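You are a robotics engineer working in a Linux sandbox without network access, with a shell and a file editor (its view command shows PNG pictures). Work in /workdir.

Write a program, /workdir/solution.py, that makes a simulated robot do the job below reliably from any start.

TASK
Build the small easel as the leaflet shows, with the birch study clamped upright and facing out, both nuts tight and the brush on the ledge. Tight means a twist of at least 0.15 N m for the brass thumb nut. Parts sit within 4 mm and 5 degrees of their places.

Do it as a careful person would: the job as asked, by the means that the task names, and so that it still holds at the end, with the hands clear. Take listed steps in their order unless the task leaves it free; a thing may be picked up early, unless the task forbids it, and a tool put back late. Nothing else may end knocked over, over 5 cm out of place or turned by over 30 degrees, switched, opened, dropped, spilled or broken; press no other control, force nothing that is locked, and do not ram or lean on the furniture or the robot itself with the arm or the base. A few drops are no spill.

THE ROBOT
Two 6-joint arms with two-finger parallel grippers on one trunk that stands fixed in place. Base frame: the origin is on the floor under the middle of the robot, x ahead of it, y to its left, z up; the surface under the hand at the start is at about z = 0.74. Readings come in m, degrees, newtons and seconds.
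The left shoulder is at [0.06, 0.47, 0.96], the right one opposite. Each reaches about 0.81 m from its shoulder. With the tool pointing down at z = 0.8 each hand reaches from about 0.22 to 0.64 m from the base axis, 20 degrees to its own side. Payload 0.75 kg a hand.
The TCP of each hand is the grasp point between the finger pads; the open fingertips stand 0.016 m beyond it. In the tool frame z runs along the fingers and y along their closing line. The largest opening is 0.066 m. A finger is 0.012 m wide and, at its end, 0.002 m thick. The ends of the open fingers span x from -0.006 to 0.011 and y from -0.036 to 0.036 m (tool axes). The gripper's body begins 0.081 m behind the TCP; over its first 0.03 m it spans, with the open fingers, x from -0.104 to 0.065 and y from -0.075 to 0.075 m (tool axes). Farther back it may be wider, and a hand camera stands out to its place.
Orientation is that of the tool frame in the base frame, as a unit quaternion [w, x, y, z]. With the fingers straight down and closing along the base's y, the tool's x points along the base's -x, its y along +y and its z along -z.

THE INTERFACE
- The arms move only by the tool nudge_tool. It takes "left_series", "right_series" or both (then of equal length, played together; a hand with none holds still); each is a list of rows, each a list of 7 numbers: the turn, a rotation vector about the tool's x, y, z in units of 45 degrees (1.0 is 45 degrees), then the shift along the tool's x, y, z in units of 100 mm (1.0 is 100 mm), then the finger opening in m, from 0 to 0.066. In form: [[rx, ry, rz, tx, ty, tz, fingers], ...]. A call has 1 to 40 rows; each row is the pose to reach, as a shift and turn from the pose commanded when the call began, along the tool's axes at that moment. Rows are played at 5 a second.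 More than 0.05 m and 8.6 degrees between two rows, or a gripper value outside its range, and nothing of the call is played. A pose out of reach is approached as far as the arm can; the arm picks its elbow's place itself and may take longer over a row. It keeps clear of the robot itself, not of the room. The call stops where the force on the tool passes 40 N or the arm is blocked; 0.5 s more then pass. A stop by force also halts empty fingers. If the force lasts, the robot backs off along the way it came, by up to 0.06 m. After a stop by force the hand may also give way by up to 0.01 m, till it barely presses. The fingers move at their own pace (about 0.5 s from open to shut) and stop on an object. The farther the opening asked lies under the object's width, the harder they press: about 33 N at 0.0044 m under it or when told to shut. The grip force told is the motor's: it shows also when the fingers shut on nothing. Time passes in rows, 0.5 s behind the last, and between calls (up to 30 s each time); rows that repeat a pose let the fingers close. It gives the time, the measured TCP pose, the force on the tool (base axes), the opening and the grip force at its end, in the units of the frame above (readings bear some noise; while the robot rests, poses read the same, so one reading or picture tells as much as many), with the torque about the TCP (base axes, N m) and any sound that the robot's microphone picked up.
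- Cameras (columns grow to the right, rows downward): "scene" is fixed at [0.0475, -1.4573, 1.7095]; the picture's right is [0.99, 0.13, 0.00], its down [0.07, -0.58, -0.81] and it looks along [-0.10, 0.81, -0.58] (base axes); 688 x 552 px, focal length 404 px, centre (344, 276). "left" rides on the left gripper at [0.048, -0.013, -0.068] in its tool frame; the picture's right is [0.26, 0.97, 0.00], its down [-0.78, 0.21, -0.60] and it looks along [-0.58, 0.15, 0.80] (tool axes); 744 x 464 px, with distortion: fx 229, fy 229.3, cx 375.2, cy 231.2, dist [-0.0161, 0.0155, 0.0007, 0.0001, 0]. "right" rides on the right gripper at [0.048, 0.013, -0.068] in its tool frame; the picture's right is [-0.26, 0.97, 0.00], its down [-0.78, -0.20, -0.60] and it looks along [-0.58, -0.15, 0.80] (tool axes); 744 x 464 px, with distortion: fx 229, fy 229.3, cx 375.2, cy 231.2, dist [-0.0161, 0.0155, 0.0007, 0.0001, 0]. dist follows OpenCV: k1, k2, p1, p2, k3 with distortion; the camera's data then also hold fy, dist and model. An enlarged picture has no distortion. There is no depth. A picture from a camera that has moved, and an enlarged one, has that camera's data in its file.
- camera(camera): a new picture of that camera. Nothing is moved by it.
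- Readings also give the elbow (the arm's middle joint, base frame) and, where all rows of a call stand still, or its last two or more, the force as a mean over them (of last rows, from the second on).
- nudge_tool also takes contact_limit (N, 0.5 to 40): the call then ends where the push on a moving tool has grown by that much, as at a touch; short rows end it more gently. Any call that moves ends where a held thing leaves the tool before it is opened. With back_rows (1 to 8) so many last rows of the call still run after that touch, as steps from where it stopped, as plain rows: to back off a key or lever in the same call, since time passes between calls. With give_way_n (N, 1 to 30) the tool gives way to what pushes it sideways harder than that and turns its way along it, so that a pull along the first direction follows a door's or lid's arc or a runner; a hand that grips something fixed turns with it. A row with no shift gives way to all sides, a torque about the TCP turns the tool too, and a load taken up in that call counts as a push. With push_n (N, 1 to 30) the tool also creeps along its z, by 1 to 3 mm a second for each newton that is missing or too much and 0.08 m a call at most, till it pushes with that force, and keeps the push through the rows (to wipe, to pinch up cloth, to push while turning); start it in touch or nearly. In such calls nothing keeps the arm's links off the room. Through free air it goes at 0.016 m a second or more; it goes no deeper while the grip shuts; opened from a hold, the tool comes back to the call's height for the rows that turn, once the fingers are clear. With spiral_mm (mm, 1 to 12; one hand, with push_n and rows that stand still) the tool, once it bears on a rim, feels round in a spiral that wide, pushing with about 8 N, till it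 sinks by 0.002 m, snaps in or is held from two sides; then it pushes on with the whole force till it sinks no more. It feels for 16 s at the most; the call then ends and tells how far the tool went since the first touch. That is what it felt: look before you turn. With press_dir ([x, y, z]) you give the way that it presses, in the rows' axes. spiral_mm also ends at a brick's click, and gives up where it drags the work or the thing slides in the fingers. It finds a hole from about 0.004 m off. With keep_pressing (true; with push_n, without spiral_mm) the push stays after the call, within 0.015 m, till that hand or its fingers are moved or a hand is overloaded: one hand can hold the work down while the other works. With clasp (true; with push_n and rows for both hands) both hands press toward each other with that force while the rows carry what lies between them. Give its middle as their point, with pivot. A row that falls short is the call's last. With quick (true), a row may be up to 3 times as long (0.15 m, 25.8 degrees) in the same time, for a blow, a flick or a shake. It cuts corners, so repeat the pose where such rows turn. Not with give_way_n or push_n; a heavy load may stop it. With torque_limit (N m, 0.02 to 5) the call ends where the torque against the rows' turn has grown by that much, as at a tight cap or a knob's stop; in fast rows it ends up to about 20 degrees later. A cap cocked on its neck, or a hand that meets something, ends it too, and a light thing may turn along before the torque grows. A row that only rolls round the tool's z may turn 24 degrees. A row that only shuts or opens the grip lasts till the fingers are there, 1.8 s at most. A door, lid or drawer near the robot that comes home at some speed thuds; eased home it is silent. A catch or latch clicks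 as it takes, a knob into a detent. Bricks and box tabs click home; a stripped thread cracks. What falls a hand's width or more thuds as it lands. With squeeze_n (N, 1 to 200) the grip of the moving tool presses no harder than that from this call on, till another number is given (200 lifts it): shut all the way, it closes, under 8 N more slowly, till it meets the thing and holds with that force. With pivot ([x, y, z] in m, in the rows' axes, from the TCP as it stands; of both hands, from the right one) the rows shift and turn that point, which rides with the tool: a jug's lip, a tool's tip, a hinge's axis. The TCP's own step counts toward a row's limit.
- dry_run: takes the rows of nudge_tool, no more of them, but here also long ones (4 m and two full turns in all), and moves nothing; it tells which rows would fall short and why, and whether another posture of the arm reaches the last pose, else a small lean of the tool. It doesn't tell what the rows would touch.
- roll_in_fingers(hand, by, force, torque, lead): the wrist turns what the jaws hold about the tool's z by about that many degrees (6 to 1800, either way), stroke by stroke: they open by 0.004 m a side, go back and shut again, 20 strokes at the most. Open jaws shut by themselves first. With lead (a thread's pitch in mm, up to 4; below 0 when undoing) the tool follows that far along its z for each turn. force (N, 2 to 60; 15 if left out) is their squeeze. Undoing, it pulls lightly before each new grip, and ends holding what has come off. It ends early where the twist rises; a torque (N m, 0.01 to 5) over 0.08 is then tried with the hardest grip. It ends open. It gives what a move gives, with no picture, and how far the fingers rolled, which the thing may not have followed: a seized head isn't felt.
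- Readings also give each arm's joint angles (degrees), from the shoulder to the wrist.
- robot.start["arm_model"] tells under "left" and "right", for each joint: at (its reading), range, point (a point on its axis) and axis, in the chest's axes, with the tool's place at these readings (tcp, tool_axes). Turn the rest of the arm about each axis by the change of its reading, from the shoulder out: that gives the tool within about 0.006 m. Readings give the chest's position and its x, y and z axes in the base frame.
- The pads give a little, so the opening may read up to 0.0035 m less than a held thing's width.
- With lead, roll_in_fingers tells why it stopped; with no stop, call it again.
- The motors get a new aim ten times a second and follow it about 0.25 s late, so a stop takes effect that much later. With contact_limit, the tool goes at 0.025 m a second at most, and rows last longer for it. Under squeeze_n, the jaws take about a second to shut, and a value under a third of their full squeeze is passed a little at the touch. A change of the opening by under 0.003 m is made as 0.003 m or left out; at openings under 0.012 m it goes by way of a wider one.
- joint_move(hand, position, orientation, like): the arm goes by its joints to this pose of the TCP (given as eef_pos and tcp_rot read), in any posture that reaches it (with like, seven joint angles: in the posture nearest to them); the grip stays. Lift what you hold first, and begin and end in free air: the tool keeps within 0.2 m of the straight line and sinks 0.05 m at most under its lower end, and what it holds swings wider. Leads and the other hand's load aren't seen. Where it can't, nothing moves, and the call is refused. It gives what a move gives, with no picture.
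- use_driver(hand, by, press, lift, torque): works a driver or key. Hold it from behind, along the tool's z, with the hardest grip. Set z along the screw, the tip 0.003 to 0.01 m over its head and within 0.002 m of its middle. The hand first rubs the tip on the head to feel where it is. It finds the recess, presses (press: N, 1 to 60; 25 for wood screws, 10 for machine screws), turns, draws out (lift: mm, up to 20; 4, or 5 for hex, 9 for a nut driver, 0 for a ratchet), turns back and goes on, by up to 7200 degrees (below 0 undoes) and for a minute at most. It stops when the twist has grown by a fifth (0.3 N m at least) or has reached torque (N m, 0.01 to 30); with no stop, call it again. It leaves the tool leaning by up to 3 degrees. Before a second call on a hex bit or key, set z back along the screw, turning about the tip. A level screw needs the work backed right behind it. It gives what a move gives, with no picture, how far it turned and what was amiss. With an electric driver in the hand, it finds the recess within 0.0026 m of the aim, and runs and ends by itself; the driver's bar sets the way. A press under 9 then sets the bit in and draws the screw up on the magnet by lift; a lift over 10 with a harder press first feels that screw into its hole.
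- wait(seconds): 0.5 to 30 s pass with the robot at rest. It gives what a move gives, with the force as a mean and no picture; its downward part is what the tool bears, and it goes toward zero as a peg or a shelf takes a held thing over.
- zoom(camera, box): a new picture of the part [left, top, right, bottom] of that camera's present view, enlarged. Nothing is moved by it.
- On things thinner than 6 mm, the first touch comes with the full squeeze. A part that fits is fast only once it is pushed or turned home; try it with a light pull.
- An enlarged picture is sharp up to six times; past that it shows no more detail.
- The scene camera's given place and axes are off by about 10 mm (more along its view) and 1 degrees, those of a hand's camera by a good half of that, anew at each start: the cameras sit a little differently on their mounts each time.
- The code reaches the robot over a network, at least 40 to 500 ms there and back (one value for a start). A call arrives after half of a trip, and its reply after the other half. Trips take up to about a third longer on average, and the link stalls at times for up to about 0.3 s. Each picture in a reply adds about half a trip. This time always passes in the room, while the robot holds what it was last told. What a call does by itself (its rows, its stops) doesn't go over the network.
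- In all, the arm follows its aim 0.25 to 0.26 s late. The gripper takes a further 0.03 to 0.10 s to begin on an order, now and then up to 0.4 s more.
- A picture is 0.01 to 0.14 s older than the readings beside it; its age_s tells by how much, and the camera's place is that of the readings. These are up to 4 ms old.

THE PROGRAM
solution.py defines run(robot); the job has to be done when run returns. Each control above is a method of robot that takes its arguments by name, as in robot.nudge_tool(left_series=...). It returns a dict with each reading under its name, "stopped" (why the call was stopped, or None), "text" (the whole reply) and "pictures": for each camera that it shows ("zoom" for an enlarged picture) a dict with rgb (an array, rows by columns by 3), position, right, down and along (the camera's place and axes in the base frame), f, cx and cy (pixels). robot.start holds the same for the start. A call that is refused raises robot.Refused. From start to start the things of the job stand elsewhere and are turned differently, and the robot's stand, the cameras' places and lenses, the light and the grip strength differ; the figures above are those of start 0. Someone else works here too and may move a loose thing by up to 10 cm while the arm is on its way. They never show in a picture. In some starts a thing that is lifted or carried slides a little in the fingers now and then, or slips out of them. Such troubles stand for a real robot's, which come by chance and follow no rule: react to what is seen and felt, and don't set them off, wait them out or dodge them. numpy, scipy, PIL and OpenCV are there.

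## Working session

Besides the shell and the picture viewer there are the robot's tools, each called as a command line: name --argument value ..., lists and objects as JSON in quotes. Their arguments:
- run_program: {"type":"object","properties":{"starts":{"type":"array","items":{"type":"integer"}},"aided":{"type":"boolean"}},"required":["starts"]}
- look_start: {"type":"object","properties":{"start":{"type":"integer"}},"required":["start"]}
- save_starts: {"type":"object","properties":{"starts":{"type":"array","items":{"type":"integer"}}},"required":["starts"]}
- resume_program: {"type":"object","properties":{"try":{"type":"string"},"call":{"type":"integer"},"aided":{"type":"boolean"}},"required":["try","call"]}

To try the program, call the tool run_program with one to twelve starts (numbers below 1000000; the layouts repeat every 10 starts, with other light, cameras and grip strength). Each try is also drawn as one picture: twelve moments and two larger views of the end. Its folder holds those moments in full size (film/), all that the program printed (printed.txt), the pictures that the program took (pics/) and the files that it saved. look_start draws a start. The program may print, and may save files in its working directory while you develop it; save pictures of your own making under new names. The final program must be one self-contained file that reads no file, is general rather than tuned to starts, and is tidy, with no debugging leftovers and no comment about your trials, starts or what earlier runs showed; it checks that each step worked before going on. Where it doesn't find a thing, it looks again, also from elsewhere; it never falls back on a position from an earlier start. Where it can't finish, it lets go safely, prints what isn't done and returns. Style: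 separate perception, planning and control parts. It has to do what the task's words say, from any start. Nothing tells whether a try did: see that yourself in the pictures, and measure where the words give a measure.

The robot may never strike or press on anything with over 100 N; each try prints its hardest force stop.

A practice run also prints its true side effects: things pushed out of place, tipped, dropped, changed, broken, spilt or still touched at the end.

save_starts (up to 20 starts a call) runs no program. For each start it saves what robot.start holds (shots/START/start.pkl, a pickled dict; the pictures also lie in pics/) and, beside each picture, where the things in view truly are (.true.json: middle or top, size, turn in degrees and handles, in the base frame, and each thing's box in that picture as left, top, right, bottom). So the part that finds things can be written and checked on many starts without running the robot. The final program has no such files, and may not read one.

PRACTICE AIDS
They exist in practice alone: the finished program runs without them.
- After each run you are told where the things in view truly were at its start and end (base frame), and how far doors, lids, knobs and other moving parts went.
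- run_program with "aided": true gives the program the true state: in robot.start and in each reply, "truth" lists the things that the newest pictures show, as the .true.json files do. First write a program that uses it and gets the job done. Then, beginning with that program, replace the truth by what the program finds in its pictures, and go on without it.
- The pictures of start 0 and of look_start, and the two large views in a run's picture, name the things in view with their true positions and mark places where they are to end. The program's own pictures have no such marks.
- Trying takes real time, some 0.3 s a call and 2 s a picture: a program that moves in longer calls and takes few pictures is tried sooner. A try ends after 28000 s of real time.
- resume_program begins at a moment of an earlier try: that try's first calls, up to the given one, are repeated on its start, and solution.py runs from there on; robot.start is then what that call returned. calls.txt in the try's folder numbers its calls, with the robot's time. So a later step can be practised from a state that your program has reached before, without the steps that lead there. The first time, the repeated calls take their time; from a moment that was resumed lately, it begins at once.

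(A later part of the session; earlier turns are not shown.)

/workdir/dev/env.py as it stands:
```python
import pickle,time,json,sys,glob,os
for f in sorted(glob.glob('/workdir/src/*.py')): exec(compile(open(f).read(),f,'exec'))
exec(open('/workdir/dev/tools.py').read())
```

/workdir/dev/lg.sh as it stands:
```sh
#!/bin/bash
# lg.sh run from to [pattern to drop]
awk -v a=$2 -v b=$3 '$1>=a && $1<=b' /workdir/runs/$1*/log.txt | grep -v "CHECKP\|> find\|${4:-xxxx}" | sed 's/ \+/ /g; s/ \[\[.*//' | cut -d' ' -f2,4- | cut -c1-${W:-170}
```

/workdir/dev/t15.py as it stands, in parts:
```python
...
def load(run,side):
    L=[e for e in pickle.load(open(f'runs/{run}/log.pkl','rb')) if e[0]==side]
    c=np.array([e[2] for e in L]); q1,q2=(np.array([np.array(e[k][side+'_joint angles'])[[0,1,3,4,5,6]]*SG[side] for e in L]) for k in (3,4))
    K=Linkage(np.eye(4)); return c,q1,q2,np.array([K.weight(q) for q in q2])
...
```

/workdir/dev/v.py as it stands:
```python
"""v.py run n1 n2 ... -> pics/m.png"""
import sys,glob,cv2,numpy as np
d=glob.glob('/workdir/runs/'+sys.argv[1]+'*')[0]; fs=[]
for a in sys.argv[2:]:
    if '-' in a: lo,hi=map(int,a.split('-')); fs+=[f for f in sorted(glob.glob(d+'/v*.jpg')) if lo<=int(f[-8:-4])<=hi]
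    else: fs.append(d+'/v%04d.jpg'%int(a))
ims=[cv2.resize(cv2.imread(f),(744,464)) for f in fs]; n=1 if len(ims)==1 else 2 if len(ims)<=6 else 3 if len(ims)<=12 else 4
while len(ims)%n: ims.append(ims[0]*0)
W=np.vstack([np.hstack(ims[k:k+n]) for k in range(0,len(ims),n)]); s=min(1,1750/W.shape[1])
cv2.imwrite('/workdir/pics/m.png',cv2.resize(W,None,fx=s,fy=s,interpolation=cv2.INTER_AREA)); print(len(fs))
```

```bash
cd /workdir; cat dev/t42.py; cat dev/t48.py; cat dev/hooks.py; cat dev/build.py
```

```text
exec(open('/workdir/dev/env.py').read())
T=loadck(sys.argv[1],int(sys.argv[2])); P=Planner(T); name=sys.argv[3]
np.set_printoptions(precision=4); pl=T.place(name); print(pl.round(4),middle_of(name,pl)); print('board',T.place('board')[:3,3])
g=grasps_of(kind(name)); print(len(g))
for side in SIDES:
    t=time.time(); c=P.costs(side,name,g,[pl])[:,0]; print(side,np.isfinite(c).sum(),c.min(),time.time()-t)
    tools=pl@g.poses; q=T.linkage(side).solve(tools); ok=np.isfinite(q).all(axis=1); print(' reach',ok.sum())
    for b in P.scenery((name,)):
        sp=Space(T.linkage(side),side,[b]); gp=sp.gaps(q[ok],g.openings[ok],.01); n=[k for k in T.parts() if shape_of(k) is b[0] and np.allclose(T.place(k),b[1])]
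        if gp.min()<.002: print('  ',n,(gp>.002).sum(),gp.max().round(4))
t=time.time(); r=P.first_step(name); print(r and (r[0],r[2].action,r[2].cost),time.time()-t)
exec(open('dev/env.py').read()); exec(open('dev/mock.py').read()); np.set_printoptions(precision=3)
for run,n,name in [('030_start37',40,None),('030_start32',29,'nut 2'),('030_start32',49,'nut 2'),('030_start32',75,'nut 2'),('030_start35',729,'nut 2'),('030_start31',30,'nut 1'),('030_start31',53,'nut 2')]:
    T=loadck(run,n); P=Planner(T); print('==',run,n)
    for name in [name] if name else NUTS:
        E=Eyes.__new__(Eyes); E.tracker=T; E.rest(name)
        later,lane=(P.foresee() if n<200 else (P,[T.place('base')]))
        def allowed(spots):
            clear = Obstacles([(SHAPES["base"], place) for place in lane[::3]]).gaps_of(shape_of(name), spots, 0.03) > 0.025
            return clear & later.handy(name, spots)
        steps = (functools.partial(P.lay_aside, allowed=allowed), *P.ways_down()) if n<200 else None
        for k in range(3):
            t=time.time(); h=T.place(name)[2,2]>.97 and later.handy(name,T.place(name)[None])[0]; print('  ',name,middle_of(name,T.place(name)),'axis',T.place(name)[:3,2],'handy',h)
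            if h: break
            pretend(T,P,name,steps,once=True)
            if T.parent[name]!='room': break

# ---------------------------------------------------------------- DEV HOOKS
import pickle,time,base64,zlib,traceback,os
np.set_printoptions(precision=1,suppress=True,linewidth=200)
class Counting:
    def __init__(s,robot,n): s.robot,s.start,s.n,s.clock,s.truth=robot,robot.start,n,0,{}
    def __getattr__(s,name):
        f=getattr(s.robot,name)
        if name=='Refused': return f
        def call(**kw):
            s.n+=1; r=f(**kw); s.clock=r.get('clock',s.clock)
            if r.get('truth'): s.truth=r['truth']
            extra=[l for l in r['text'].split('\n') if not l.startswith(('left_','right_','chest','clock','right joints','left joints','stops so far','truth')) and name not in('zoom','camera')]
            if extra: log('   !',name,' | '.join(extra)[:600])
            return r
        return call
R=None; LOGF=None; SHOTS=[]; CUR=[None]
def log(*a):
    LOGF.write('%4d %5.0f '%(R.n,R.clock)+' '.join(str(x) for x in a)+'\n'); LOGF.flush()
def short(v):
    if isinstance(v,np.ndarray): return str((v[:3,3]*1e3)) if v.shape==(4,4) else (str(v.round(3)) if v.size<4 else '..')
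    if isinstance(v,Grasps): return 'pinch%s z%s y%s'%(apply(v.poses[0],PINCH)*1e3,v.poses[0][:3,2],v.poses[0][:3,1])
    if isinstance(v,Step): return '%s %.1f'%(v.action,v.cost)
    if isinstance(v,float): return '%.4f'%v
    if isinstance(v,(list,tuple)): return '['+','.join(short(x) for x in v[:4])+']'
    return str(v)[:40]
def trace(cls,name,after=None,before=True):
    f=getattr(cls,name)
    def g(self,*a,**k):
        if before: log('>',name,*map(short,a))
        r=f(self,*a,**k)
        if after: after(self,r,*a,**k)
        return r
    setattr(cls,name,g)
def flush_pic():
    if CUR[0] is None: return
    n,side,pic,items,state=CUR[0]; CUR[0]=None
    im=np.clip(pic.rgb,0,255).astype(np.uint8); raw=im.copy(); y=16
    for name,fit in items:
        for u,a in zip(fit.outline.pixels,fit.agree): cv2.circle(im,tuple(int(v) for v in np.rint(u*8)),9,(0,200,0) if a>.3 else (255,0,0),-1,cv2.LINE_AA,3)
    cv2.putText(im,'%d %s '%(n,side)+' '.join('%s %.2f'%(a,f.quality) for a,f in items),(4,y),0,.5,(255,0,255),1,cv2.LINE_AA)
    cv2.imwrite('v%04d.jpg'%n,im[...,::-1],[1,85])
    if KEEP: pickle.dump((side,pic.f,pic.centre,pic.tint,state),open('v%04d.pkl'%n,'wb'))
    if items: log('    see',n,side,' '.join('%s %.2f/%d%s'%(a,f.quality,f.count,'/s%.2f'%f.support if f.support<.25 else '') for a,f in items))
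def state_of(T): return pickle.dumps(T.__dict__)
def new_pic(eyes,pic,side,*a,**k): flush_pic(); CUR[0]=(R.n,side,pic,[],state_of(eyes.tracker))
trace(Eyes,'picture',new_pic,False)
def took(T,r,frame,name,fit):
    if CUR[0]: CUR[0][3].append((name,fit))
trace(Tracker,'take',took,False)
LAST=[None]
trace(Eyes,'fit',lambda e,f,*a,**k:LAST.__setitem__(0,f if LAST[0] is None or (f and f.quality>LAST[0].quality) else LAST[0]),False)
def measured(eyes,ok,side,pic,name,*a,**k):
    if ok is not None and not ok and CUR[0]: CUR[0][3].append(('BAD-'+name,LAST[0]))
    LAST[0]=None
trace(Eyes,'measure',measured,False)
for n in ('look','survey','calibrate'): trace(Eyes,n,lambda *a,**k:flush_pic(),False)
def followed(arm,ok,path,pace,free=True,**k):
    T=arm.tracker; goal=T.linkage(arm.side).tool(path[-1])@T.local[arm.side]; e=(arm.tool()-goal)[:3,3]*1e3
    log('    move',arm.side,'%.0fmm'%(1e3*np.linalg.norm(ARM.tool(path[-1])[:3,3]-ARM.tool(path[0])[:3,3])),'' if free else 'contact','' if ok else 'STOPPED','err',e,'%.1fdeg'%apart(goal,arm.tool())[1],'F',np.array(arm.reply[arm.side+'_ft_force']),'w %.1f'%(1e3*T.opening[arm.side]))
trace(Arm,'follow',followed,False)
trace(Arm,'grip',lambda a,r,o:log('    grip',a.side,'%.1f -> %.1f'%(o*1e3,r*1e3),a.reply[a.side+'_finger_force']),False)
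trace(Arm,'resume')
trace(Dragging,'inspect',lambda d,r,*a,**k:log('  * drag',d.name,d.tracker.local[d.name][:3,3]*1e3,'yaw %.1f wrist %.1f'%(heading(d.tracker.local[d.name]),d.wrist()[2]),'friction %.1f'%d.friction,'study',(d.tracker.local['study'][:3,3]*1e3),turn_of(inv(SOCKETS)@d.tracker.local['study'])),False)
for n in ('park','find','visit','reach_for','let_go','hand_over','lay','watch'): trace(Handling,n)
def inspected(s,r,*a,**k):
    T=s.tracker; g=to_twist(inv(T.local[s.name])) 
    log('  * %s offs'%s.name,(s.offsets()*1e3).ravel(),'turn',turn_of(inv(s.place(0))@T.place(s.name)),'doubt %.2f'%(1e3*s.doubt()),'pinch',apply(inv(T.local[s.name]),PINCH)*1e3,'z',(inv(T.local[s.name])[:3,2]*57.3))
trace(Seating,'inspect',inspected,False)
for n in ('line_up','lower'): trace(Seating,n)
trace(Screwing,'sweep',lambda s,r,*a,**k:log('  * twist %.3f idle %.3f roll %.0f small %d'%(s.twist(),np.median(s.idle),s.roll(),s.small_steps)),False)
trace(Screwing,'inspect',lambda s,r,*a,**k:log('  * nut height %.2f'%(1e3*s.height()),apply(inv(s.axis())@s.arm.tool(),NUT_PINCH)*1e3),False)
trace(Planner,'grasp_along',lambda p,r,name,places:log('PLAN drag',name,len(places),short(r) if r else None,places[-1][:3,3]*1e3),False)
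for n in ('first_step','next_step'): trace(Planner,n,lambda p,r,name,*a,**k:log('PLAN',name,short(r) if r else None,r and p.tracker.linkage(r[0]).solve(r[2].place@r[1].poses[0]).round()),False)
def report(job):
    T=job.tracker
    for n in T.children('base'):
        k=FITTINGS_OF[kind(n)]; e=min((inv(SOCKETS@s@a)@T.local[n] for s in k.seats for a in k.alike),key=lambda m:apart(m,np.eye(4))[0]+1e-4*apart(m,np.eye(4))[1])
        log('  = ',n,e[:3,3]*1e3,turn_of(e))
def save(job):
    d={'n':R.n,'T':job.tracker.__dict__,'tint':job.eyes.tint,'lens':{s:(l.f,l.centre,l.size) for s,l in job.eyes.lens.items()},
       'arms':{s:dict(command=a.command,direction=a.direction,fingers=a.fingers,lag=a.lag.__dict__,reply={k:v for k,v in a.reply.items() if k not in('pictures','arm_model')}) for s,a in job.arms.items()},
       'job':{k:v for k,v in job.__dict__.items() if k not in('robot','tracker','arms','eyes','planner','seat')},'step':STEP[0]}
    pickle.dump(d,open('ck%04d.pkl'%R.n,'wb')); log('CHECKPOINT',R.n)
STEP=[0]
_advance=Job.advance
def advance(job,*a,**k): save(job); return _advance(job,*a,**k)
Job.advance=advance
_drag=Job.drag
def drag(job,*a,**k): save(job); return _drag(job,*a,**k)
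Job.drag=drag
_init=Trouble.__init__
def tinit(s,*a): log('TROUBLE',*a); _init(s,*a)
Trouble.__init__=tinit
def run(robot):
    global R,LOGF
    LOGF=open('log.txt','w'); t0=time.time()
    if RESUME:
        d=pickle.loads(zlib.decompress(base64.b64decode(RESUME))); R=Counting(robot,d['n'])
        R.start=dict(d['arms']['left']['reply'],pictures={s:dict(f=l[0],cx=l[1][0]+.5,cy=l[1][1]+.5,rgb=np.zeros((l[2][1],l[2][0],3))) for s,l in d['lens'].items()}); R.start['chest position']=[0,0,.96]
        job=Job(R); job.tracker.__dict__.update(d['T']); job.eyes.tint=d['tint']; job.__dict__.update(d['job'])
        for s,a in d['arms'].items(): job.arms[s].lag.__dict__.update(a.pop('lag')); job.arms[s].__dict__.update(a)
        first=d['step']
    else: R=Counting(robot,0); job=Job(R); first=0
    try:
        if 'experiment' in globals(): experiment(job)
        else:
            for k,step in enumerate(job.steps()):
                if k>=UNTIL: break
                if k>=first: STEP[0]=k; log('STEP',k); save(job); step(); report(job)
            STEP[0]=k+(k<UNTIL)
    except Trouble as t:
        print('Not done:',t); save(job)
        if GIVE: job.give_up()
    except Exception: log(traceback.format_exc()); print(traceback.format_exc()[-900:])
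    flush_pic(); save(job)
    T=job.tracker
    for n in T.parts(): log('END',n,T.parent[n],middle_of(n,T.place(n))*1e3,'%.1f'%heading(T.place(n)@(ry(-90) if kind(n) in('mast','upright') else np.eye(4))))
    print('calls',R.n,'clock',R.clock,'real %.0f'%(time.time()-t0),'cpu %.0f'%time.process_time())
"""build.py [final] [until=N] [resume=runs/X/ckN.pkl] [exp=file]"""
import sys,glob,base64,zlib
a=dict(x.split('=') if '=' in x else (x,1) for x in sys.argv[1:])
s=''.join(open(f).read() for f in sorted(glob.glob('/workdir/src/*.py')))
if 'final' not in a:
    s+='\nUNTIL=%s; KEEP=True\nRESUME=%r\n'%(a.get('until',99),base64.b64encode(zlib.compress(open(a['resume'],'rb').read())).decode() if 'resume' in a else '')
    s+='GIVE=%r\n'%('give' in a)+open('/workdir/dev/hooks.py').read()
    if 'exp' in a: s+=open(a['exp']).read()
compile(s,'solution.py','exec'); open('/workdir/solution.py','w').write(s.rstrip()+'\n'); print(len(s.split('\n')),'lines')
```

```bash
cd /workdir; sed -n 122,170p src/k_planner.py; python dev/t42.py 030_start37 40 "nut 2"
```

```text
    def seating_costs(self, side, name, grasps):
        fitting = FITTINGS_OF[kind(name)]
        drop = self.way_up(name) * fitting.drop
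        extra = off_axis(grasps) if kind(name) == "nut" else np.zeros(len(grasps))
        costs, usable = extra[:, None] + 10 * np.abs(np.array(fitting.alike)[:, 1, 3]), np.isfinite(extra)
        costs[usable] += self.costs(side, name, grasps[usable], shift(*drop) @ self.seats(name), self.approach(name)[:3, 3] - drop)
        return costs

    def final_grasps(self, name):
        """For each arm the best grasps in which it can seat the part."""
        grasps = grasps_of(kind(name))
        return {side: grasps.best(self.seating_costs(side, name, grasps).min(axis=1), 400) for side in SIDES}

    # ---- steps with a part in the hand: each gives, for the best of some grasps, its index and the Step

    def seat(self, side, name, grasps, finals):
        costs = self.seating_costs(side, name, grasps) + grasps.costs[:, None]
        index, seat = np.unravel_index(costs.argmin(), costs.shape)
        return index, Step("seat", costs[index, seat], self.seats(name)[seat], None)

    def hand_over(self, side, name, grasps, finals):
        best = 0, Step("hand over", np.inf, None, None)
        for rank, index in enumerate(grasps.varied(30)):
            if grasps.costs[index] < best[1].cost - 0.5 and (rank < 14 or best[1].place is None):
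                step = self.meeting(side, name, grasps[index], finals[OTHER[side]])
                best = min(best, (index, step), key=lambda entry: entry[1].cost)
        return best

    def meeting(self, side, name, grasp, wanted):
        """A pose in the air at which the other hand can take the part in one of the wanted grasps."""
        tracker, other, none = self.tracker, OTHER[side], Step("hand over", np.inf, None, None)
        if not len(wanted):
            return none
        backs = np.array([shift(z=-back) for back in (0, STAND_OFF / 2, STAND_OFF)])
        giving = grasp.poses[0] @ backs
        giver = Obstacles([(shape, tool) for tool in giving for shape in (HANDS[side], finger_blocks(round(1000 * grasp.openings[0])))])
        gaps = np.min([giver.hand_gaps(other, wanted.poses @ back, wanted.openings, 0.025) for back in backs], axis=0)
        wanted = wanted.best(np.where(gaps > 0.008, 0.01 / np.maximum(gaps, 0.008) - 0.3, np.inf), 24)
        if not len(wanted):
            return none
        turns = Rotation.random(2500, random_state=self.rng).as_matrix()
        middles = self.rng.uniform((0.28, -0.16, 0.93), (0.52, 0.16, 1.18), (len(turns), 3))
        places = poses(turns, middles - turns @ shape_of(name).centre)
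        own = tracker.linkage(side).solve(places[:, None] @ giving)
        free = np.isfinite(own).all(axis=(1, 2))
        places, own = places[free], own[free]
        theirs = tracker.linkage(other).solve(places[:, None, None] @ wanted.poses[:, None] @ backs)
        costs = wanted.costs + strain(theirs).max(axis=2) + strain(own).max(axis=1)[:, None]
        costs += np.nan_to_num(self.way(other, theirs[:, :, 0]) + self.way(side, own[:, :1]))
[[-0.0513  0.0211  0.9985  0.6119]
 [-0.0586  0.998  -0.0241 -0.1172]
 [-0.997  -0.0597 -0.0499  0.7505]
 [ 0.      0.      0.      1.    ]] [ 0.6199 -0.1174  0.7501]
board [ 0.4336 -0.0866  0.751 ]
2688
left 0 inf 0.013062477111816406
 reach 0Traceback (most recent call last):
  File "/workdir/dev/t42.py", line 10, in <module>
    if gp.min()<.002: print('  ',n,(gp>.002).sum(),gp.max().round(4))
       ~~~~~~^^
    return umr_minimum(a, axis, None, out, keepdims, initial, where)
ValueError: zero-size array to reduction operation minimum which has no identity
```

```bash
cd /workdir; cat src/m_arm.py src/n_skills.py src/o_seating.py
```

```text
# ============================================================================
# CONTROL 1: bringing a soft arm to where it is wanted
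# ============================================================================

JOINT_SIGNS = {"left": np.array([-1, 1, 1, -1, 1, -1]), "right": np.ones(6)}
STIFFNESS = np.array([2, 4.2, 3.9, 1.4, 2, 0.2])
FAST, SLOW, CREEP = 0.033, 0.012, 0.004


class Trouble(Exception):
    """A step did not work."""


class Lag:
    """By how much each joint's command must lead its reading: the joint sags under the arm's
    weight, and friction holds it back. Three gains of each joint are learnt as the arm moves."""

    SAG = np.array([0, 0.152, 0.14, 0.75, 0.42, 0])
    PLAY, PLAY_UNDER_LOAD = np.array([0.3, 0.2, 0.15, 0.12, 0.07, 0.27]), np.array([0, 0.065, 0.075, 0.08, 0, 0])
    NOISE = np.array([0.06, 0.13, 0.22, 0.17, 0.16, 0.2])
    USUAL, DOUBT = np.array([0.0, 1.0, 1.0]), np.array([0.05, 0.1, 0.2])

    def __init__(self):
        self.gains = np.tile(self.USUAL, (6, 1))
        self.covariance = np.tile(np.diag(self.DOUBT) ** 2, (6, 1, 1))

    def terms(self, weight, direction):
        return np.c_[np.ones(6), -self.SAG * weight, direction * (self.PLAY + self.PLAY_UNDER_LOAD * np.abs(weight))]

    def expected(self, weight, direction):
        return (self.terms(weight, direction) * self.gains).sum(axis=1)

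    def learn(self, weight, direction, lag, way):
        """Takes the lag that was left at the end of a free move, over which the joints went some way."""
        terms = self.terms(weight, direction)
        miss = np.clip(lag - self.expected(weight, direction), -2 * self.NOISE, 2 * self.NOISE)
        for k in np.flatnonzero(np.abs(way) > 0.2):
            covariance = self.covariance[k] + np.diag(0.1 * self.DOUBT) ** 2
            gain = covariance @ terms[k] / (terms[k] @ covariance @ terms[k] + self.NOISE[k] ** 2)
            self.gains[k] = np.clip(self.gains[k] + gain * miss[k], self.USUAL - 3 * self.DOUBT, self.USUAL + 3 * self.DOUBT)
            self.covariance[k] = covariance - np.outer(gain, terms[k] @ covariance)


def read_pose(reply, side):
    return pose(Rotation.from_quat(np.roll(reply[side + "_tcp_rot"], -1)).as_matrix(), reply[side + "_eef_pos"])


def nominal_linkage(chest, side):
    return Linkage(shift(*np.round(chest, 3)) @ SHOULDERS[side])


def read_angles(reply, side):
    """The joint readings, made finer by the reading of the TCP."""
    linkage = nominal_linkage(reply["chest position"], side)
    angles = np.array(reply[side + "_joint angles"])[[0, 1, 3, 4, 5, 6]] * JOINT_SIGNS[side]
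    slope, miss = linkage.jacobian(angles), to_twist(inv(linkage.tool(angles)) @ read_pose(reply, side))
    weighted = slope.T @ np.linalg.inv(spread(0.06, 0.05))
    return angles + np.degrees(np.linalg.solve(weighted @ slope + np.eye(6) / np.radians(0.04) ** 2, weighted @ miss))


def paced(path, pace):
    """Postures along a path, one for each row. They begin gently, keep to the pace and end slowly."""
    tools, steps = ARM.tool(path), np.abs(np.diff(path, axis=0))
    lengths = np.array([max(far, turned * FAST / 6.6) for far, turned in map(apart, tools, tools[1:])])
    along = np.r_[0, np.cumsum(np.maximum(lengths, steps.max(axis=1) * FAST / 10) + 1e-9)]
    fine = np.linspace(0, along[-1], 400)
    speed = np.interp(fine, along, np.broadcast_to(pace, len(path)))
    speed = np.minimum.reduce([speed, 0.005 + 0.8 * fine, 0.0015 + 0.65 * (along[-1] - fine)])
    rows = np.r_[0, np.cumsum(np.diff(fine) / speed[1:])]
    marks = np.interp(np.linspace(0, rows[-1], 1 + int(np.ceil(rows[-1])))[1:], rows, fine)
    return np.array([np.interp(marks, along, joint) for joint in path.T]).T


class Arm:
    """Poses and postures given to an arm are true ones, as the tracker knows them."""

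    def __init__(self, robot, tracker, side):
        self.robot, self.tracker, self.side, self.lag, self.partner = robot, tracker, side, Lag(), None
        self.nominal, self.direction, self.fingers = nominal_linkage(robot.start["chest position"], side), np.zeros(6), FULLY_OPEN
        self.read(robot.start)
        self.command = read_pose(robot.start, side)

    def read(self, reply):
        self.reply = reply
        for side in SIDES:
            self.tracker.moved(side, read_angles(reply, side))
            self.tracker.opening[side] = float(np.clip(reply[side + "_width"], 0, FULLY_OPEN))

    def tool(self):
        return self.tracker.place(self.side)

    def solve(self, tools):
        return self.tracker.linkage(self.side).solve(tools @ inv(self.tracker.local[self.side]))

    def weight(self, angles):
        name = self.tracker.held(self.side)
        if name is None or kind(name) not in FITTINGS_OF:
            return ARM.weight(angles)
        return ARM.weight(angles, FITTINGS_OF[kind(name)].mass, middle_of(name, self.tracker.local[name]))

    def anchor(self):
        """Sets the commanded pose afresh, to where the arm bears on nothing, so that it is known exactly."""
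        angles, self.direction = self.tracker.readings[self.side], np.zeros(6)
        self.command = self.nominal.tool(angles + self.lag.expected(self.weight(angles), self.direction))
        turned = np.roll(Rotation.from_matrix(self.command[:3, :3]).as_quat(), 1)
        with contextlib.suppress(self.robot.Refused):
            self.read(self.robot.joint_move(hand=self.side, position=self.command[:3, 3].tolist(), orientation=turned.tolist(),
                                            like=list(self.reply[self.side + "_joint angles"])))

    def resume(self):
        """The robot has changed the commands of both arms by itself."""
        self.anchor()
        self.partner.anchor()

    def play(self, commands, **options):
        """Sends commanded poses as rows. Tells whether all of them were played."""
        rows = [self.command]
        for command in commands:
            far, turned = apart(rows[-1], command)
            count = int(np.ceil(max(far / 0.047, turned / 8.2, 0.5)))
            rows += [blend(rows[-1], command, (k + 1) / count) for k in range(count)]
        for start in range(1, len(rows), 40):
            steps = inv(self.command) @ np.array(rows[start:start + 40])
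            series = [np.r_[turn_of(step) / 45, step[:3, 3] * 10, self.fingers].tolist() for step in steps]
            self.read(self.robot.nudge_tool(**{self.side + "_series": series}, **options))
            self.command = self.command @ steps[-1]
            if self.reply["stopped"] or "out of reach" in self.reply["text"]:
                self.resume()
                return False
        return True

    def give(self, angles, force):
        """By how much the joints give way when the tool pushes with a force (room axes)."""
        return (force @ ARM.tool(angles)[:3, :3]) @ ARM.jacobian(angles)[:3] / STIFFNESS

    def follow(self, path, pace, free=True, force=np.zeros(3), **options):
        """Moves along postures, leading each joint by its lag. Unless free, the tool may touch something or push with a force."""
        start = mark = self.tracker.readings[self.side]
        aims = []
        for wanted in paced(path - self.tracker.offsets[self.side], pace):
            moving = np.abs(wanted - mark) > 0.02
            self.direction, mark = np.where(moving, np.sign(wanted - mark), self.direction), np.where(moving, wanted, mark)
            aims.append(wanted + self.lag.expected(self.weight(wanted), self.direction) + self.give(wanted, force))
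        done = self.play(self.nominal.tool(np.array(aims)), **options)
        if done and free:
            self.lag.learn(self.weight(wanted), self.direction, aims[-1] - self.tracker.readings[self.side], wanted - start)
        return done

    def line(self, target, pace=SLOW, free=True, **options):
        """Moves the tool straight to a pose."""
        far, turned = apart(self.tool(), target)
        shares = np.linspace(0, 1, 2 + int(max(far / 0.008, turned / 3)))
        path = self.solve(np.array([blend(self.tool(), target, share) for share in shares]))
        path[0] = self.tracker.angles(self.side)
        if not np.isfinite(path).all():
            raise Trouble(f"the {self.side} arm cannot reach that far")
        return self.follow(path, pace, free, **options)

    def settle(self, target, tolerance, points=(PINCH,), loose=np.zeros(3)):
        """Moves to a pose in free air, and corrects till some points of the tool are within tolerance of theirs.
        Along the loose direction they may be four times as far off. Gives how far off they are."""
        for attempt in range(5):
            misses = apply(target, points) - apply(self.tool(), points)
            miss = np.linalg.norm(misses - 0.75 * np.outer(misses @ loose, loose), axis=1).max()
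            if miss < tolerance or attempt == 4 or (attempt == 2 and miss > 0.006):
                return miss
            if not self.line(target):
                raise Trouble(f"the {self.side} arm was stopped")

    def relax(self):
        """Lets the command follow the arm, so that it presses on nothing."""
        angles, self.direction = self.tracker.readings[self.side], np.zeros(6)
        self.play([self.nominal.tool(angles + self.lag.expected(self.weight(angles), self.direction))])

    def holds(self):
        """Waits for the fingers, and tells whether they are shut on something."""
        self.read(self.robot.wait(seconds=0.6))
        return self.fingers == 0 and self.tracker.opening[self.side] > 0.003

    def grip(self, opening):
        """Opens the fingers so far, or shuts them. Gives the opening that they then have."""
        before, self.fingers = self.fingers, float(np.clip(opening, 0, FULLY_OPEN))
        if self.fingers != before:
            self.play([self.command] * 2)
        return self.tracker.opening[self.side]


# ============================================================================
# CONTROL 2: moving about, looking, and handling a part
# ============================================================================


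class Handling:
    def __init__(self, robot):
        self.robot, self.tracker = robot, Tracker(np.round(robot.start["chest position"], 3))
        self.arms = {side: Arm(robot, self.tracker, side) for side in SIDES}
        for side in SIDES:
            self.arms[side].partner = self.arms[OTHER[side]]
        self.eyes, self.planner = Eyes(robot, self.tracker), Planner(self.tracker)

    # ---- moving about

    def drive(self, side, goals, gap=-0.002):
        """Goes to the first of some postures that has a gap round it and a free way to it. Tells whether there was one."""
        for goal in goals:
            route = np.isfinite(goal).all() and self.planner.route(side, goal, gap)
            if route:
                if not self.arms[side].follow(route[0], np.interp(route[1], (0.005, FAR), (SLOW, FAST))):
                    raise Trouble(f"the {side} arm was stopped on its way")
                return True
        return False

    def park(self, side):
        return self.drive(side, self.arms[side].solve(RESTING[side]))

    def travel(self, side, tools):
        """Goes to the first of some poses of the tool that it can, with an idle other arm sent home if that stands in the way."""
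        goals, idle = self.arms[side].solve(np.array(tools)), not self.tracker.held(OTHER[side])
        if not (self.drive(side, goals) or idle and self.park(OTHER[side]) and self.drive(side, goals)):
            raise Trouble(f"the {side} arm has no free way")

    def make_way(self, side, tools):
        """Sends the other arm home if it stands near some poses of this one."""
        postures = self.arms[side].solve(np.array(tools))
        space = self.planner.space(side, self.planner.arm(OTHER[side]))
        if space.gaps(postures[np.isfinite(postures).all(axis=1)], FULLY_OPEN).min(initial=FAR) < 0.025:
            self.park(OTHER[side])

    # ---- looking

    def watch(self, side, focus, names=(), busy=(), **options):
        """Brings a camera to where it sees the named parts near a focus, clear of some poses (busy) of the other tool."""
        subjects = [(shape_of(name), self.tracker.place(name)) for name in names]
        postures = [self.arms[OTHER[side]].solve(tool) for tool in busy]
        bodies = [body for angles in postures if np.isfinite(angles).all() for body in self.planner.arm(OTHER[side], angles)]
        return self.drive(side, self.planner.view(side, focus, subjects, busy=bodies, **options)[:5])

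    def calibrate(self, side):
        self.arms[side].anchor()
        for opening in (0.03, FULLY_OPEN):
            self.arms[side].grip(opening)
            self.eyes.calibrate(side)

    def find(self, names):
        """Looks over the board, each time where it has been seen least, till the named parts are known."""
        tracker, eyes = self.tracker, self.eyes
        grid = np.stack(np.meshgrid(*(np.arange(-half, half + 0.01, 0.025) for half in BOARD_HALF + 0.025), [0.01]), -1).reshape(-1, 3)
        wants, lookers = np.ones(len(grid)), [side for side in SIDES if not tracker.held(side)]
        for count in range(16):
            missing = [name for name in names if not tracker.knows(name)]
            if not missing:
                return
            points, views = apply(tracker.place("board") if tracker.knows("board") else IN_FRONT, grid), {}
            for side in lookers:
                if self.arms[side].fingers < FULLY_OPEN:
                    self.arms[side].grip(FULLY_OPEN)
                views[side] = self.planner.overview(side, points, wants, functools.partial(eyes.shown, side, eyes.covered(side, own=True)))
            side = max(views, key=lambda side: views[side][1])
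            if self.drive(side, views[side][0][:2]) or self.park(OTHER[side]) and self.drive(side, views[side][0]):
                wants[eyes.shown(side, eyes.covered(side), apply(inv(tracker.place(side + " camera")), points))] *= 0.15
                for hint in eyes.survey(side, missing, thorough=count > 7):
                    near = np.linalg.norm(points[:, None, :2] - hint[::5, :2], axis=2).min(axis=1) < 0.04
                    wants[near] = 30 * np.median(wants) / max(1, near.sum()) ** 0.5
        missing = [name for name in names if not tracker.knows(name)]
        if missing:
            raise Trouble("cannot find: " + ", ".join(missing))

    def sight(self, side, name):
        """Measures a part from where the camera is. Tells whether it was seen."""
        return name in self.eyes.look(side, [name], self.eyes.whole(name), [name])

    def visit(self, name):
        """Measures a part from a good viewpoint. Tells whether it was seen."""
        middle, near = middle_of(name, self.tracker.place(name)), 0.1 + 0.3 * shape_of(name).size.max()
        sides = sorted(SIDES, key=lambda side: abs(SHOULDERS[side][1, 3] - middle[1]))
        return any(self.watch(side, middle, [name], distances=(near, 0.33), elevations=(20, 85)) and self.sight(side, name)
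                   for side in sides if not self.tracker.held(side))

    def locate(self, name):
        """The same, but a part that is not there is forgotten."""
        if not self.visit(name):
            self.tracker.forget(name)
            raise Trouble(f"the {name} is not where it was")

    def check_hold(self, side, name):
        """Measures a held part, with the other hand's camera if its own does not show it."""
        other, middle = OTHER[side], middle_of(name, self.tracker.place(name))
        if not (self.sight(side, name) or self.watch(other, middle, [name], distances=(0.18, 0.33)) and self.sight(other, name)):
            raise Trouble(f"the {name} is not seen in the fingers")

    # ---- taking and letting go

    def reach_for(self, side, name, grasp):
        """Brings the open fingers round a part, measuring it on the way."""
        tracker, arm, planned, opening = self.tracker, self.arms[side], self.tracker.place(name), grasp.openings[0]
        parent = tracker.parent[name]

        def target(back):
            return tracker.place(name) @ grasp.poses[0] @ shift(z=-back)

        def look_from(back):
            arm.settle(target(back), 0.004 if back > 0.03 else 0.002)
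            if not self.sight(side, name) and parent == "room" and name != "base" and back > 0.03:
                self.locate(name)
                raise Trouble(f"the {name} does not show from the hand")
            if np.linalg.norm(apply(tracker.place(name) - planned, grasp.poses[0][:3, 3])) > (0.015 if parent == "room" else 0.03):
                raise Trouble(f"the {name} has moved")

        if parent not in SIDES:
            self.make_way(side, [target(0), target(STAND_OFF), shift(z=LIFT) @ target(0)])
        if arm.fingers > opening + 0.003:
            arm.grip(opening)
        far = max(self.planner.stand_off(side, target(0), opening), 0.08 * (parent in SIDES))
        near = min(far, STAND_OFF)
        self.travel(side, [target(far), target(near)])
        arm.grip(opening)
        if apart(arm.tool(), target(0))[0] > near + 0.02:
            look_from(far)
        look_from(near)
        arm.settle(target(near), 0.004, loose=target(0)[:3, 2])
        look_from(0.02)
        if arm.settle(target(0.02), 0.002) > 0.005 or arm.settle(target(0), 0.0015) > 0.004:
            self.let_go(side, opening)
            raise Trouble(f"the fingers do not get round the {name}")

    def close_on(self, side, name, grasp):
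        self.reach_for(side, name, grasp)
        if not -0.0045 < self.arms[side].grip(0) - grasp.widths[0] < 0.003:
            self.let_go(side, grasp.openings[0])
            raise Trouble(f"the fingers did not close on the {name}")

    def take(self, side, name, grasp):
        self.close_on(side, name, grasp)
        carry = adjoint(grasp.poses[0] @ shift(*PINCH))
        self.tracker.add(name, side, inv(grasp.poses[0]), carry @ spread((2, 0.7, 2), (2.5, 3, 1.5)) @ carry.T)

    def let_go(self, side, opening=None):
        """Opens the fingers and draws them back. What they held stays where it is."""
        tracker, arm, name = self.tracker, self.arms[side], self.tracker.held(side)
        if arm.fingers == 0:
            arm.relax()
        if name:
            tracker.attach(name, "room")
        arm.grip(opening or opening_for(tracker.opening[side]))
        arm.line(arm.tool() @ shift(z=-self.planner.stand_off(side, arm.tool(), arm.fingers)), free=False)

    def pick_up(self, side, name, grasp):
        """Lifts a part, and sets it down again if it does not come up as it should."""
        arm = self.arms[side]
        self.take(side, name, grasp)
        below = arm.tool()
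        try:
            if not arm.line(shift(z=LIFT) @ below):
                raise Trouble(f"the {name} did not come up")
            self.check_hold(side, name)
            if apart(inv(self.tracker.local[name]), grasp.poses[0])[1] > 20:
                raise Trouble(f"the {name} has swung in the fingers")
        except Trouble:
            if arm.holds():
                arm.line(below, CREEP, free=False)
                self.let_go(side)
            self.tracker.forget(name)
            raise

    def hand_over(self, side, name, step):
        self.travel(side, [step.place @ inv(self.tracker.local[name])])
        self.sight(side, name)
        self.take(OTHER[side], name, step.grasp)
        self.let_go(side)
        self.check_hold(OTHER[side], name)

    def lay(self, side, name, step):
        tracker, arm = self.tracker, self.arms[side]

        def target(height):
            return shift(z=height) @ step.place @ inv(tracker.local[name])

        self.make_way(side, [target(0), target(LIFT), target(0) @ shift(z=-STAND_OFF)])
        self.travel(side, [target(LIFT)])
        self.eyes.look(side, ["board", name], self.eyes.whole(name, 0.1), [name])
        arm.settle(target(0.012), 0.002)
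        self.sight(side, name)
        arm.line(target(-0.003), CREEP, free=False)
        self.let_go(side)
        tracker.add(name, "room", flat_near(name, tracker.place(name)), shape_of(name).spread(2, 2))
        if not self.sight(side, name):
            self.locate(name)
        self.eyes.rest(name)


# ============================================================================
# CONTROL 3: seating a part on the easel, with the other hand's camera watching
# ============================================================================


class Seating:
    """One attempt to lower a held part onto its seat."""

    def __init__(self, handling, name, place):
        self.handling, self.tracker, self.planner, self.name = handling, handling.tracker, handling.planner, name
        self.side, self.fitting = self.tracker.parent[name], FITTINGS_OF[kind(name)]
        self.arm, self.seat = handling.arms[self.side], inv(self.tracker.place("base")) @ place
        self.tips = np.outer(self.fitting.tips, EY)
        self.guides = self.planner.posts(name, self.seat) or ["ledge" if self.tracker.parent.get("ledge") == "base" else "base"]
        self.views = []

    def place(self, height):
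        return self.planner.over_seat(self.name, self.seat, height)

    def tool(self, height):
        return self.place(height) @ inv(self.tracker.local[self.name])

    def offsets(self):
        return self.planner.offsets(self.name, self.seat)

    def height(self):
        return self.offsets()[:, 2].mean()

    def astray(self):
        """How far the part is off its way down, and by how much it is turned."""
        return np.abs(self.offsets()[:, :2]).max(), apart(self.tracker.place(self.name), self.place(0))[1]

    def doubt(self):
        """How uncertain it is where the part's tips are across their way down."""
        deviations = []
        for guide in self.guides:
            covariance = self.tracker.belief(guide, self.name)[1]
            slopes = [(inv(self.planner.easel()) @ self.tracker.place(self.name))[:2, :3] @ np.c_[np.eye(3), -skew(tip)] for tip in self.tips]
            deviations.append(min(np.linalg.eigvalsh(slope @ covariance @ slope.T)[-1] for slope in slopes) ** 0.5)
        return max(deviations)

    def new_view(self, height):
        """Brings the other hand's camera to a new view of the tips at about this height."""
        watcher, top = OTHER[self.side], self.fitting.gates[0] + self.fitting.drop + HOVER
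        busy = [self.tool(level) for level in np.linspace(0, top, 2 + int(top / 0.04))] + [self.tool(0) @ shift(z=-STAND_OFF)]
        near = 0.09 + 0.8 * np.ptp(self.fitting.tips)
        self.handling.watch(watcher, self.place(height)[:3, 3], [self.name] + self.guides, busy, distances=(near, 0.32), used=self.views)
        self.views.append(self.tracker.place(watcher + " camera")[:3, 3])

    def inspect(self, touched=(), wide=False):
        """Measures the part and what guides it with both cameras. Tells whether the part was seen."""
        eyes, names, touched = self.handling.eyes, self.guides + [self.name], set(touched)
        margin = np.array(list(itertools.product((-1, 1), repeat=3))) * (0.07 if wide else 0.04)
        around = (apply(self.tracker.place(self.name), self.tips)[:, None] + margin).reshape(-1, 3)
        seen = eyes.look(self.side, names, np.vstack([eyes.whole(self.name), around]), touched)
        seen |= eyes.look(OTHER[self.side], names, np.vstack([eyes.whole(self.name), around]) if wide else around, touched - seen)
        return self.name in seen

    def line_up(self, height):
        """Holds the part in free air right over its way down."""
        for attempt in range(7):
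            tips, leeway = apply(self.tracker.local[self.name], np.vstack([self.tips, 0.05 * EZ])), self.fitting.leeway * (1 + 0.1 * attempt)
            self.arm.settle(self.tool(height), 0.35 * leeway, tips, self.planner.easel()[:3, 2])
            if not self.inspect() or self.doubt() > 0.45 * leeway:
                self.new_view(height)
            elif self.astray()[0] + 1.2 * self.doubt() < leeway and self.astray()[1] < 1.2 + 0.2 * attempt:
                return
        raise Trouble(f"the {self.name} cannot be lined up")

    def lower(self, height):
        """Lowers the part, which may rub. Tells whether it got there."""
        self.arm.line(self.tool(height), CREEP if self.height() - height < 0.03 else SLOW, free=False)
        self.inspect(["base", self.name, *self.guides])
        return self.height() < max(height, self.fitting.drop) + 0.0025

    def levels(self):
        """The heights at which to stop and look on the way down."""
        marks = [gate - 0.008 for gate in self.fitting.gates if gate > 0.015] + [self.fitting.drop - 0.003]
        levels = marks[:1]
        for upper, lower in zip(marks, marks[1:]):
            levels += list(np.linspace(upper, lower, 2 + int((upper - lower) / 0.035))[1:])
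        return levels

    def run(self):
        first = self.fitting.gates[0] + self.fitting.drop
        self.handling.make_way(self.side, [self.tool(0), self.tool(first + HOVER), self.tool(0) @ shift(z=-STAND_OFF)])
        if self.planner.progress(self.name) == "loose":
            self.handling.travel(self.side, [self.planner.approach(self.name) @ self.tool(0)])
        self.new_view(first)
        self.inspect([self.name], wide=True)
        for _ in range(3):
            self.line_up(first + 0.005)
            if all(self.lower(level) or self.lower(level) for level in self.levels()):
                return
            self.arm.line(self.tool(first + 0.012), free=False)
            self.new_view(first)
            self.inspect([self.name], wide=True)
        raise Trouble(f"the {self.name} does not go down")
```

```bash
cd /workdir; sed -i 's/if gp.min()<.002/if len(gp) and gp.min()<.002/; s/sp=Space(T.linkage(side),side,\[b\]); gp=sp.gaps(q\[ok\],g.openings\[ok\],.01)/sp=Space(T.linkage(side),side,[b]); gp=sp.gaps(q[ok],g.openings[ok],.01) if ok.any() else np.zeros(0)/' dev/t42.py; python dev/t42.py 030_start37 40 "nut 2"; python dev/t42.py 030_start37 40 "nut 1"; W=170 dev/lg.sh 030_start37 0 75 'move|grip' | head -60; grep -n "nut" runs/030_start37/*.txt | grep -v log.txt | head
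```

```text
[[-0.0513  0.0211  0.9985  0.6119]
 [-0.0586  0.998  -0.0241 -0.1172]
 [-0.997  -0.0597 -0.0499  0.7505]
 [ 0.      0.      0.      1.    ]] [ 0.6199 -0.1174  0.7501]
board [ 0.4336 -0.0866  0.751 ]
2688
left 0 inf 0.01695537567138672
 reach 0
right 0 inf 0.0191800594329834
 reach 170
   [] 5 0.0043
   [] 152 0.01
   ['base'] 26 0.01
   ['board'] 0 0.0009
   ['ledge'] 159 0.01
   ['study'] 126 0.01
None 0.06397056579589844
[[ 0.9988  0.0437 -0.0217  0.6052]
 [-0.0431  0.9988  0.0247  0.1597]
 [ 0.0227 -0.0238  0.9995  0.7518]
 [ 0.      0.      0.      1.    ]] [0.6051 0.1599 0.7598]
board [ 0.4336 -0.0866  0.751 ]
2688
left 141 0.07884188734760175 0.05587148666381836
 reach 374
   [] 242 0.01
   [] 258 0.01
   ['base'] 372 0.01
   ['board'] 243 0.0083
   ['upright 1'] 329 0.01
   ['upright 2'] 282 0.01
   ['mast'] 274 0.01
   ['rail'] 334 0.01
right 0 inf 0.011538982391357422
 reach 0
('left', 'lay', np.float64(0.5694743466744329)) 0.8047053813934326
0 STEP 0
2 grip left 30.0 -> 30.1 0.0
3 see 3 left left 0.99/182
4 grip left 66.0 -> 65.9 0.0
5 see 5 left left 0.98/165
7 grip right 30.0 -> 30.1 0.2
8 see 8 right right 0.95/182
9 grip right 66.0 -> 65.9 0.0
10 see 10 right right 0.99/165
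12 see 12 left base 0.91/868 base 0.93/383 board 0.95/95
13 see 13 right base 0.89/249 board 0.87/198
14 move right 90mm err [-0.6 -0.5 -2.2] 0.3deg F [2.8 4.2 2.3] w 65.9
16 see 15 right base 0.91/302 board 0.82/210
17 see 16 right ledge 0.94/1063
18 see 17 right upright 1 0.98/409
19 see 18 right upright 2 0.98/427
20 see 19 right clamp 0.76/334
21 see 20 right brush 1.00/129
23 move left 71mm err [-0.7 -0.4 -3. ] 0.3deg F [ 0.3 -0.1 0.2] w 65.9
25 see 24 left base 0.85/294 board 0.97/242 ledge 0.76/137 upright 1 0.90/104 upright 2 0.83/84
26 see 25 left mast 1.00/168
27 see 26 left rail 0.97/401
28 see 27 left nut 1 0.91/110
30 move right 253mm err [-0.4 0.2 -0.1] 0.3deg F [4.3 3.7 0.2] w 65.9
32 see 31 right base 0.85/256 board 0.71/193/s0.08 ledge 0.73/131 upright 1 0.97/64 upright 2 0.95/64 clamp 0.94/84 brush 0.93/29 mast 0.92/89 rail 0.91/80
32 see 32 right study 0.95/525
33 move right 74mm err [ 0.3 -0.6 -0.3] 0.2deg F [-5.1 -1.5 -2.6] w 65.9
35 see 34 right base 0.92/116 board 0.96/170 ledge 0.71/176 clamp 0.96/15 brush 0.63/26 nut 1 0.79/18 study 0.89/185
35 see 35 right nut 2 0.68/109
35 STEP 1
35 STEP 2
35 > visit nut 2
35 > watch right [ 0.6 -0.1 0.7] [nut 2]
36 move right 334mm err [ 0.3 -0.4 0.8] 0.2deg F [ 0.3 -0.4 1.4] w 65.9
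37 see 37 right BAD-nut 2 0.53/147
37 > watch left [ 0.6 -0.1 0.7] [nut 2]
38 move left 271mm err [0.4 0. 1.6] 0.3deg F [-4.5 2.6 2.3] w 65.9
39 see 39 left nut 2 0.67/99
39 PLAN nut 2 None None
39 TROUBLE there is no way to handle the nut 2
40 see 40 left base 0.66/131
40 PLAN nut 2 None None
40 TROUBLE there is no way to handle the nut 2
41 see 41 left base 0.68/131
41 PLAN nut 2 None None
41 TROUBLE there is no way to handle the nut 2
42 see 42 left base 0.68/131
42 PLAN nut 2 None None
42 TROUBLE there is no way to handle the nut 2
43 see 43 left base 0.69/131
43 PLAN nut 2 None None
43 TROUBLE there is no way to handle the nut 2
44 see 44 left base 0.70/131
44 PLAN nut 2 None None
44 TROUBLE there is no way to handle the nut 2
45 see 45 left base 0.68/131
45 PLAN nut 2 None None
45 TROUBLE there is no way to handle the nut 2
46 see 46 left base 0.69/131
46 PLAN nut 2 None None
runs/030_start37/printed.txt:1:Trying again: there is no way to handle the nut 2
runs/030_start37/printed.txt:2:Trying again: there is no way to handle the nut 2
runs/030_start37/printed.txt:3:Trying again: there is no way to handle the nut 2
runs/030_start37/printed.txt:4:Trying again: there is no way to handle the nut 2
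runs/030_start37/printed.txt:5:Trying again: there is no way to handle the nut 2
runs/030_start37/printed.txt:6:Trying again: there is no way to handle the nut 2
runs/030_start37/printed.txt:7:Trying again: there is no way to handle the nut 2
runs/030_start37/printed.txt:8:Trying again: there is no way to handle the nut 2
```

```bash
cd /workdir; ls shots | tr '\n' ' '; ls shots/7 shots/7/pics; python - <<'E'
import json,glob
for s in range(10):
    seen={}
    for f in glob.glob(f'shots/{s}/pics/*.true.json'):
        d=json.load(open(f))
        d=d if isinstance(d,list) else d.get('things',d)
        for t in d:
            if 'nut' in str(t.get('name')): seen[t['name']]={k:v for k,v in t.items() if k not in('box','name')}
    print(s,seen)
E
python dev/v.py 030_start37 35 37 39
```

```text
0 1 2 3 4 5 6 7 8 9 shots/7:
pics
start.pkl

shots/7/pics:
000_left.json
000_left.png
000_left.true.json
000_right.json
000_right.png
000_right.true.json
000_scene.json
000_scene.png
000_scene.true.json
0 {'brass thumb nut': {'centre': [0.621, 0.068, 0.759], 'size': [0.025, 0.025, 0.016], 'yaw': -179.0, 'tilt': 0, 'foot_top_z': [0.751, 0.767]}}
1 {'brass thumb nut': {'centre': [0.625, 0.13, 0.752], 'size': [0.025, 0.025, 0.016], 'yaw': -89.0, 'tilt': 50, 'foot_top_z': [0.737, 0.766]}}
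2 {'brass thumb nut': {'centre': [0.673, 0.243, 0.752], 'size': [0.025, 0.025, 0.016], 'yaw': 85.0, 'tilt': 66, 'foot_top_z': [0.735, 0.769]}}
3 {'brass thumb nut': {'centre': [0.655, 0.118, 0.759], 'size': [0.025, 0.025, 0.016], 'yaw': 71.0, 'tilt': 0, 'foot_top_z': [0.751, 0.767]}}
4 {'brass thumb nut': {'centre': [0.661, 0.132, 0.759], 'size': [0.025, 0.025, 0.016], 'yaw': 148.0, 'tilt': 0, 'foot_top_z': [0.751, 0.767]}}
5 {'brass thumb nut': {'centre': [0.325, 0.214, 0.759], 'size': [0.025, 0.025, 0.016], 'yaw': 86.0, 'tilt': 0, 'foot_top_z': [0.751, 0.767]}}
6 {'brass thumb nut': {'centre': [0.416, 0.34, 0.759], 'size': [0.025, 0.025, 0.016], 'yaw': 169.0, 'tilt': 0, 'foot_top_z': [0.751, 0.767]}}
7 {'brass thumb nut': {'centre': [0.627, -0.096, 0.752], 'size': [0.025, 0.025, 0.016], 'yaw': -88.0, 'tilt': 90, 'foot_top_z': [0.734, 0.77]}}
8 {'brass thumb nut': {'centre': [0.569, 0.324, 0.759], 'size': [0.025, 0.025, 0.016], 'yaw': -157.0, 'tilt': 0, 'foot_top_z': [0.751, 0.767]}}
9 {'brass thumb nut': {'centre': [0.582, -0.095, 0.759], 'size': [0.025, 0.025, 0.016], 'yaw': 54.0, 'tilt': 0, 'foot_top_z': [0.751, 0.767]}}
3
```

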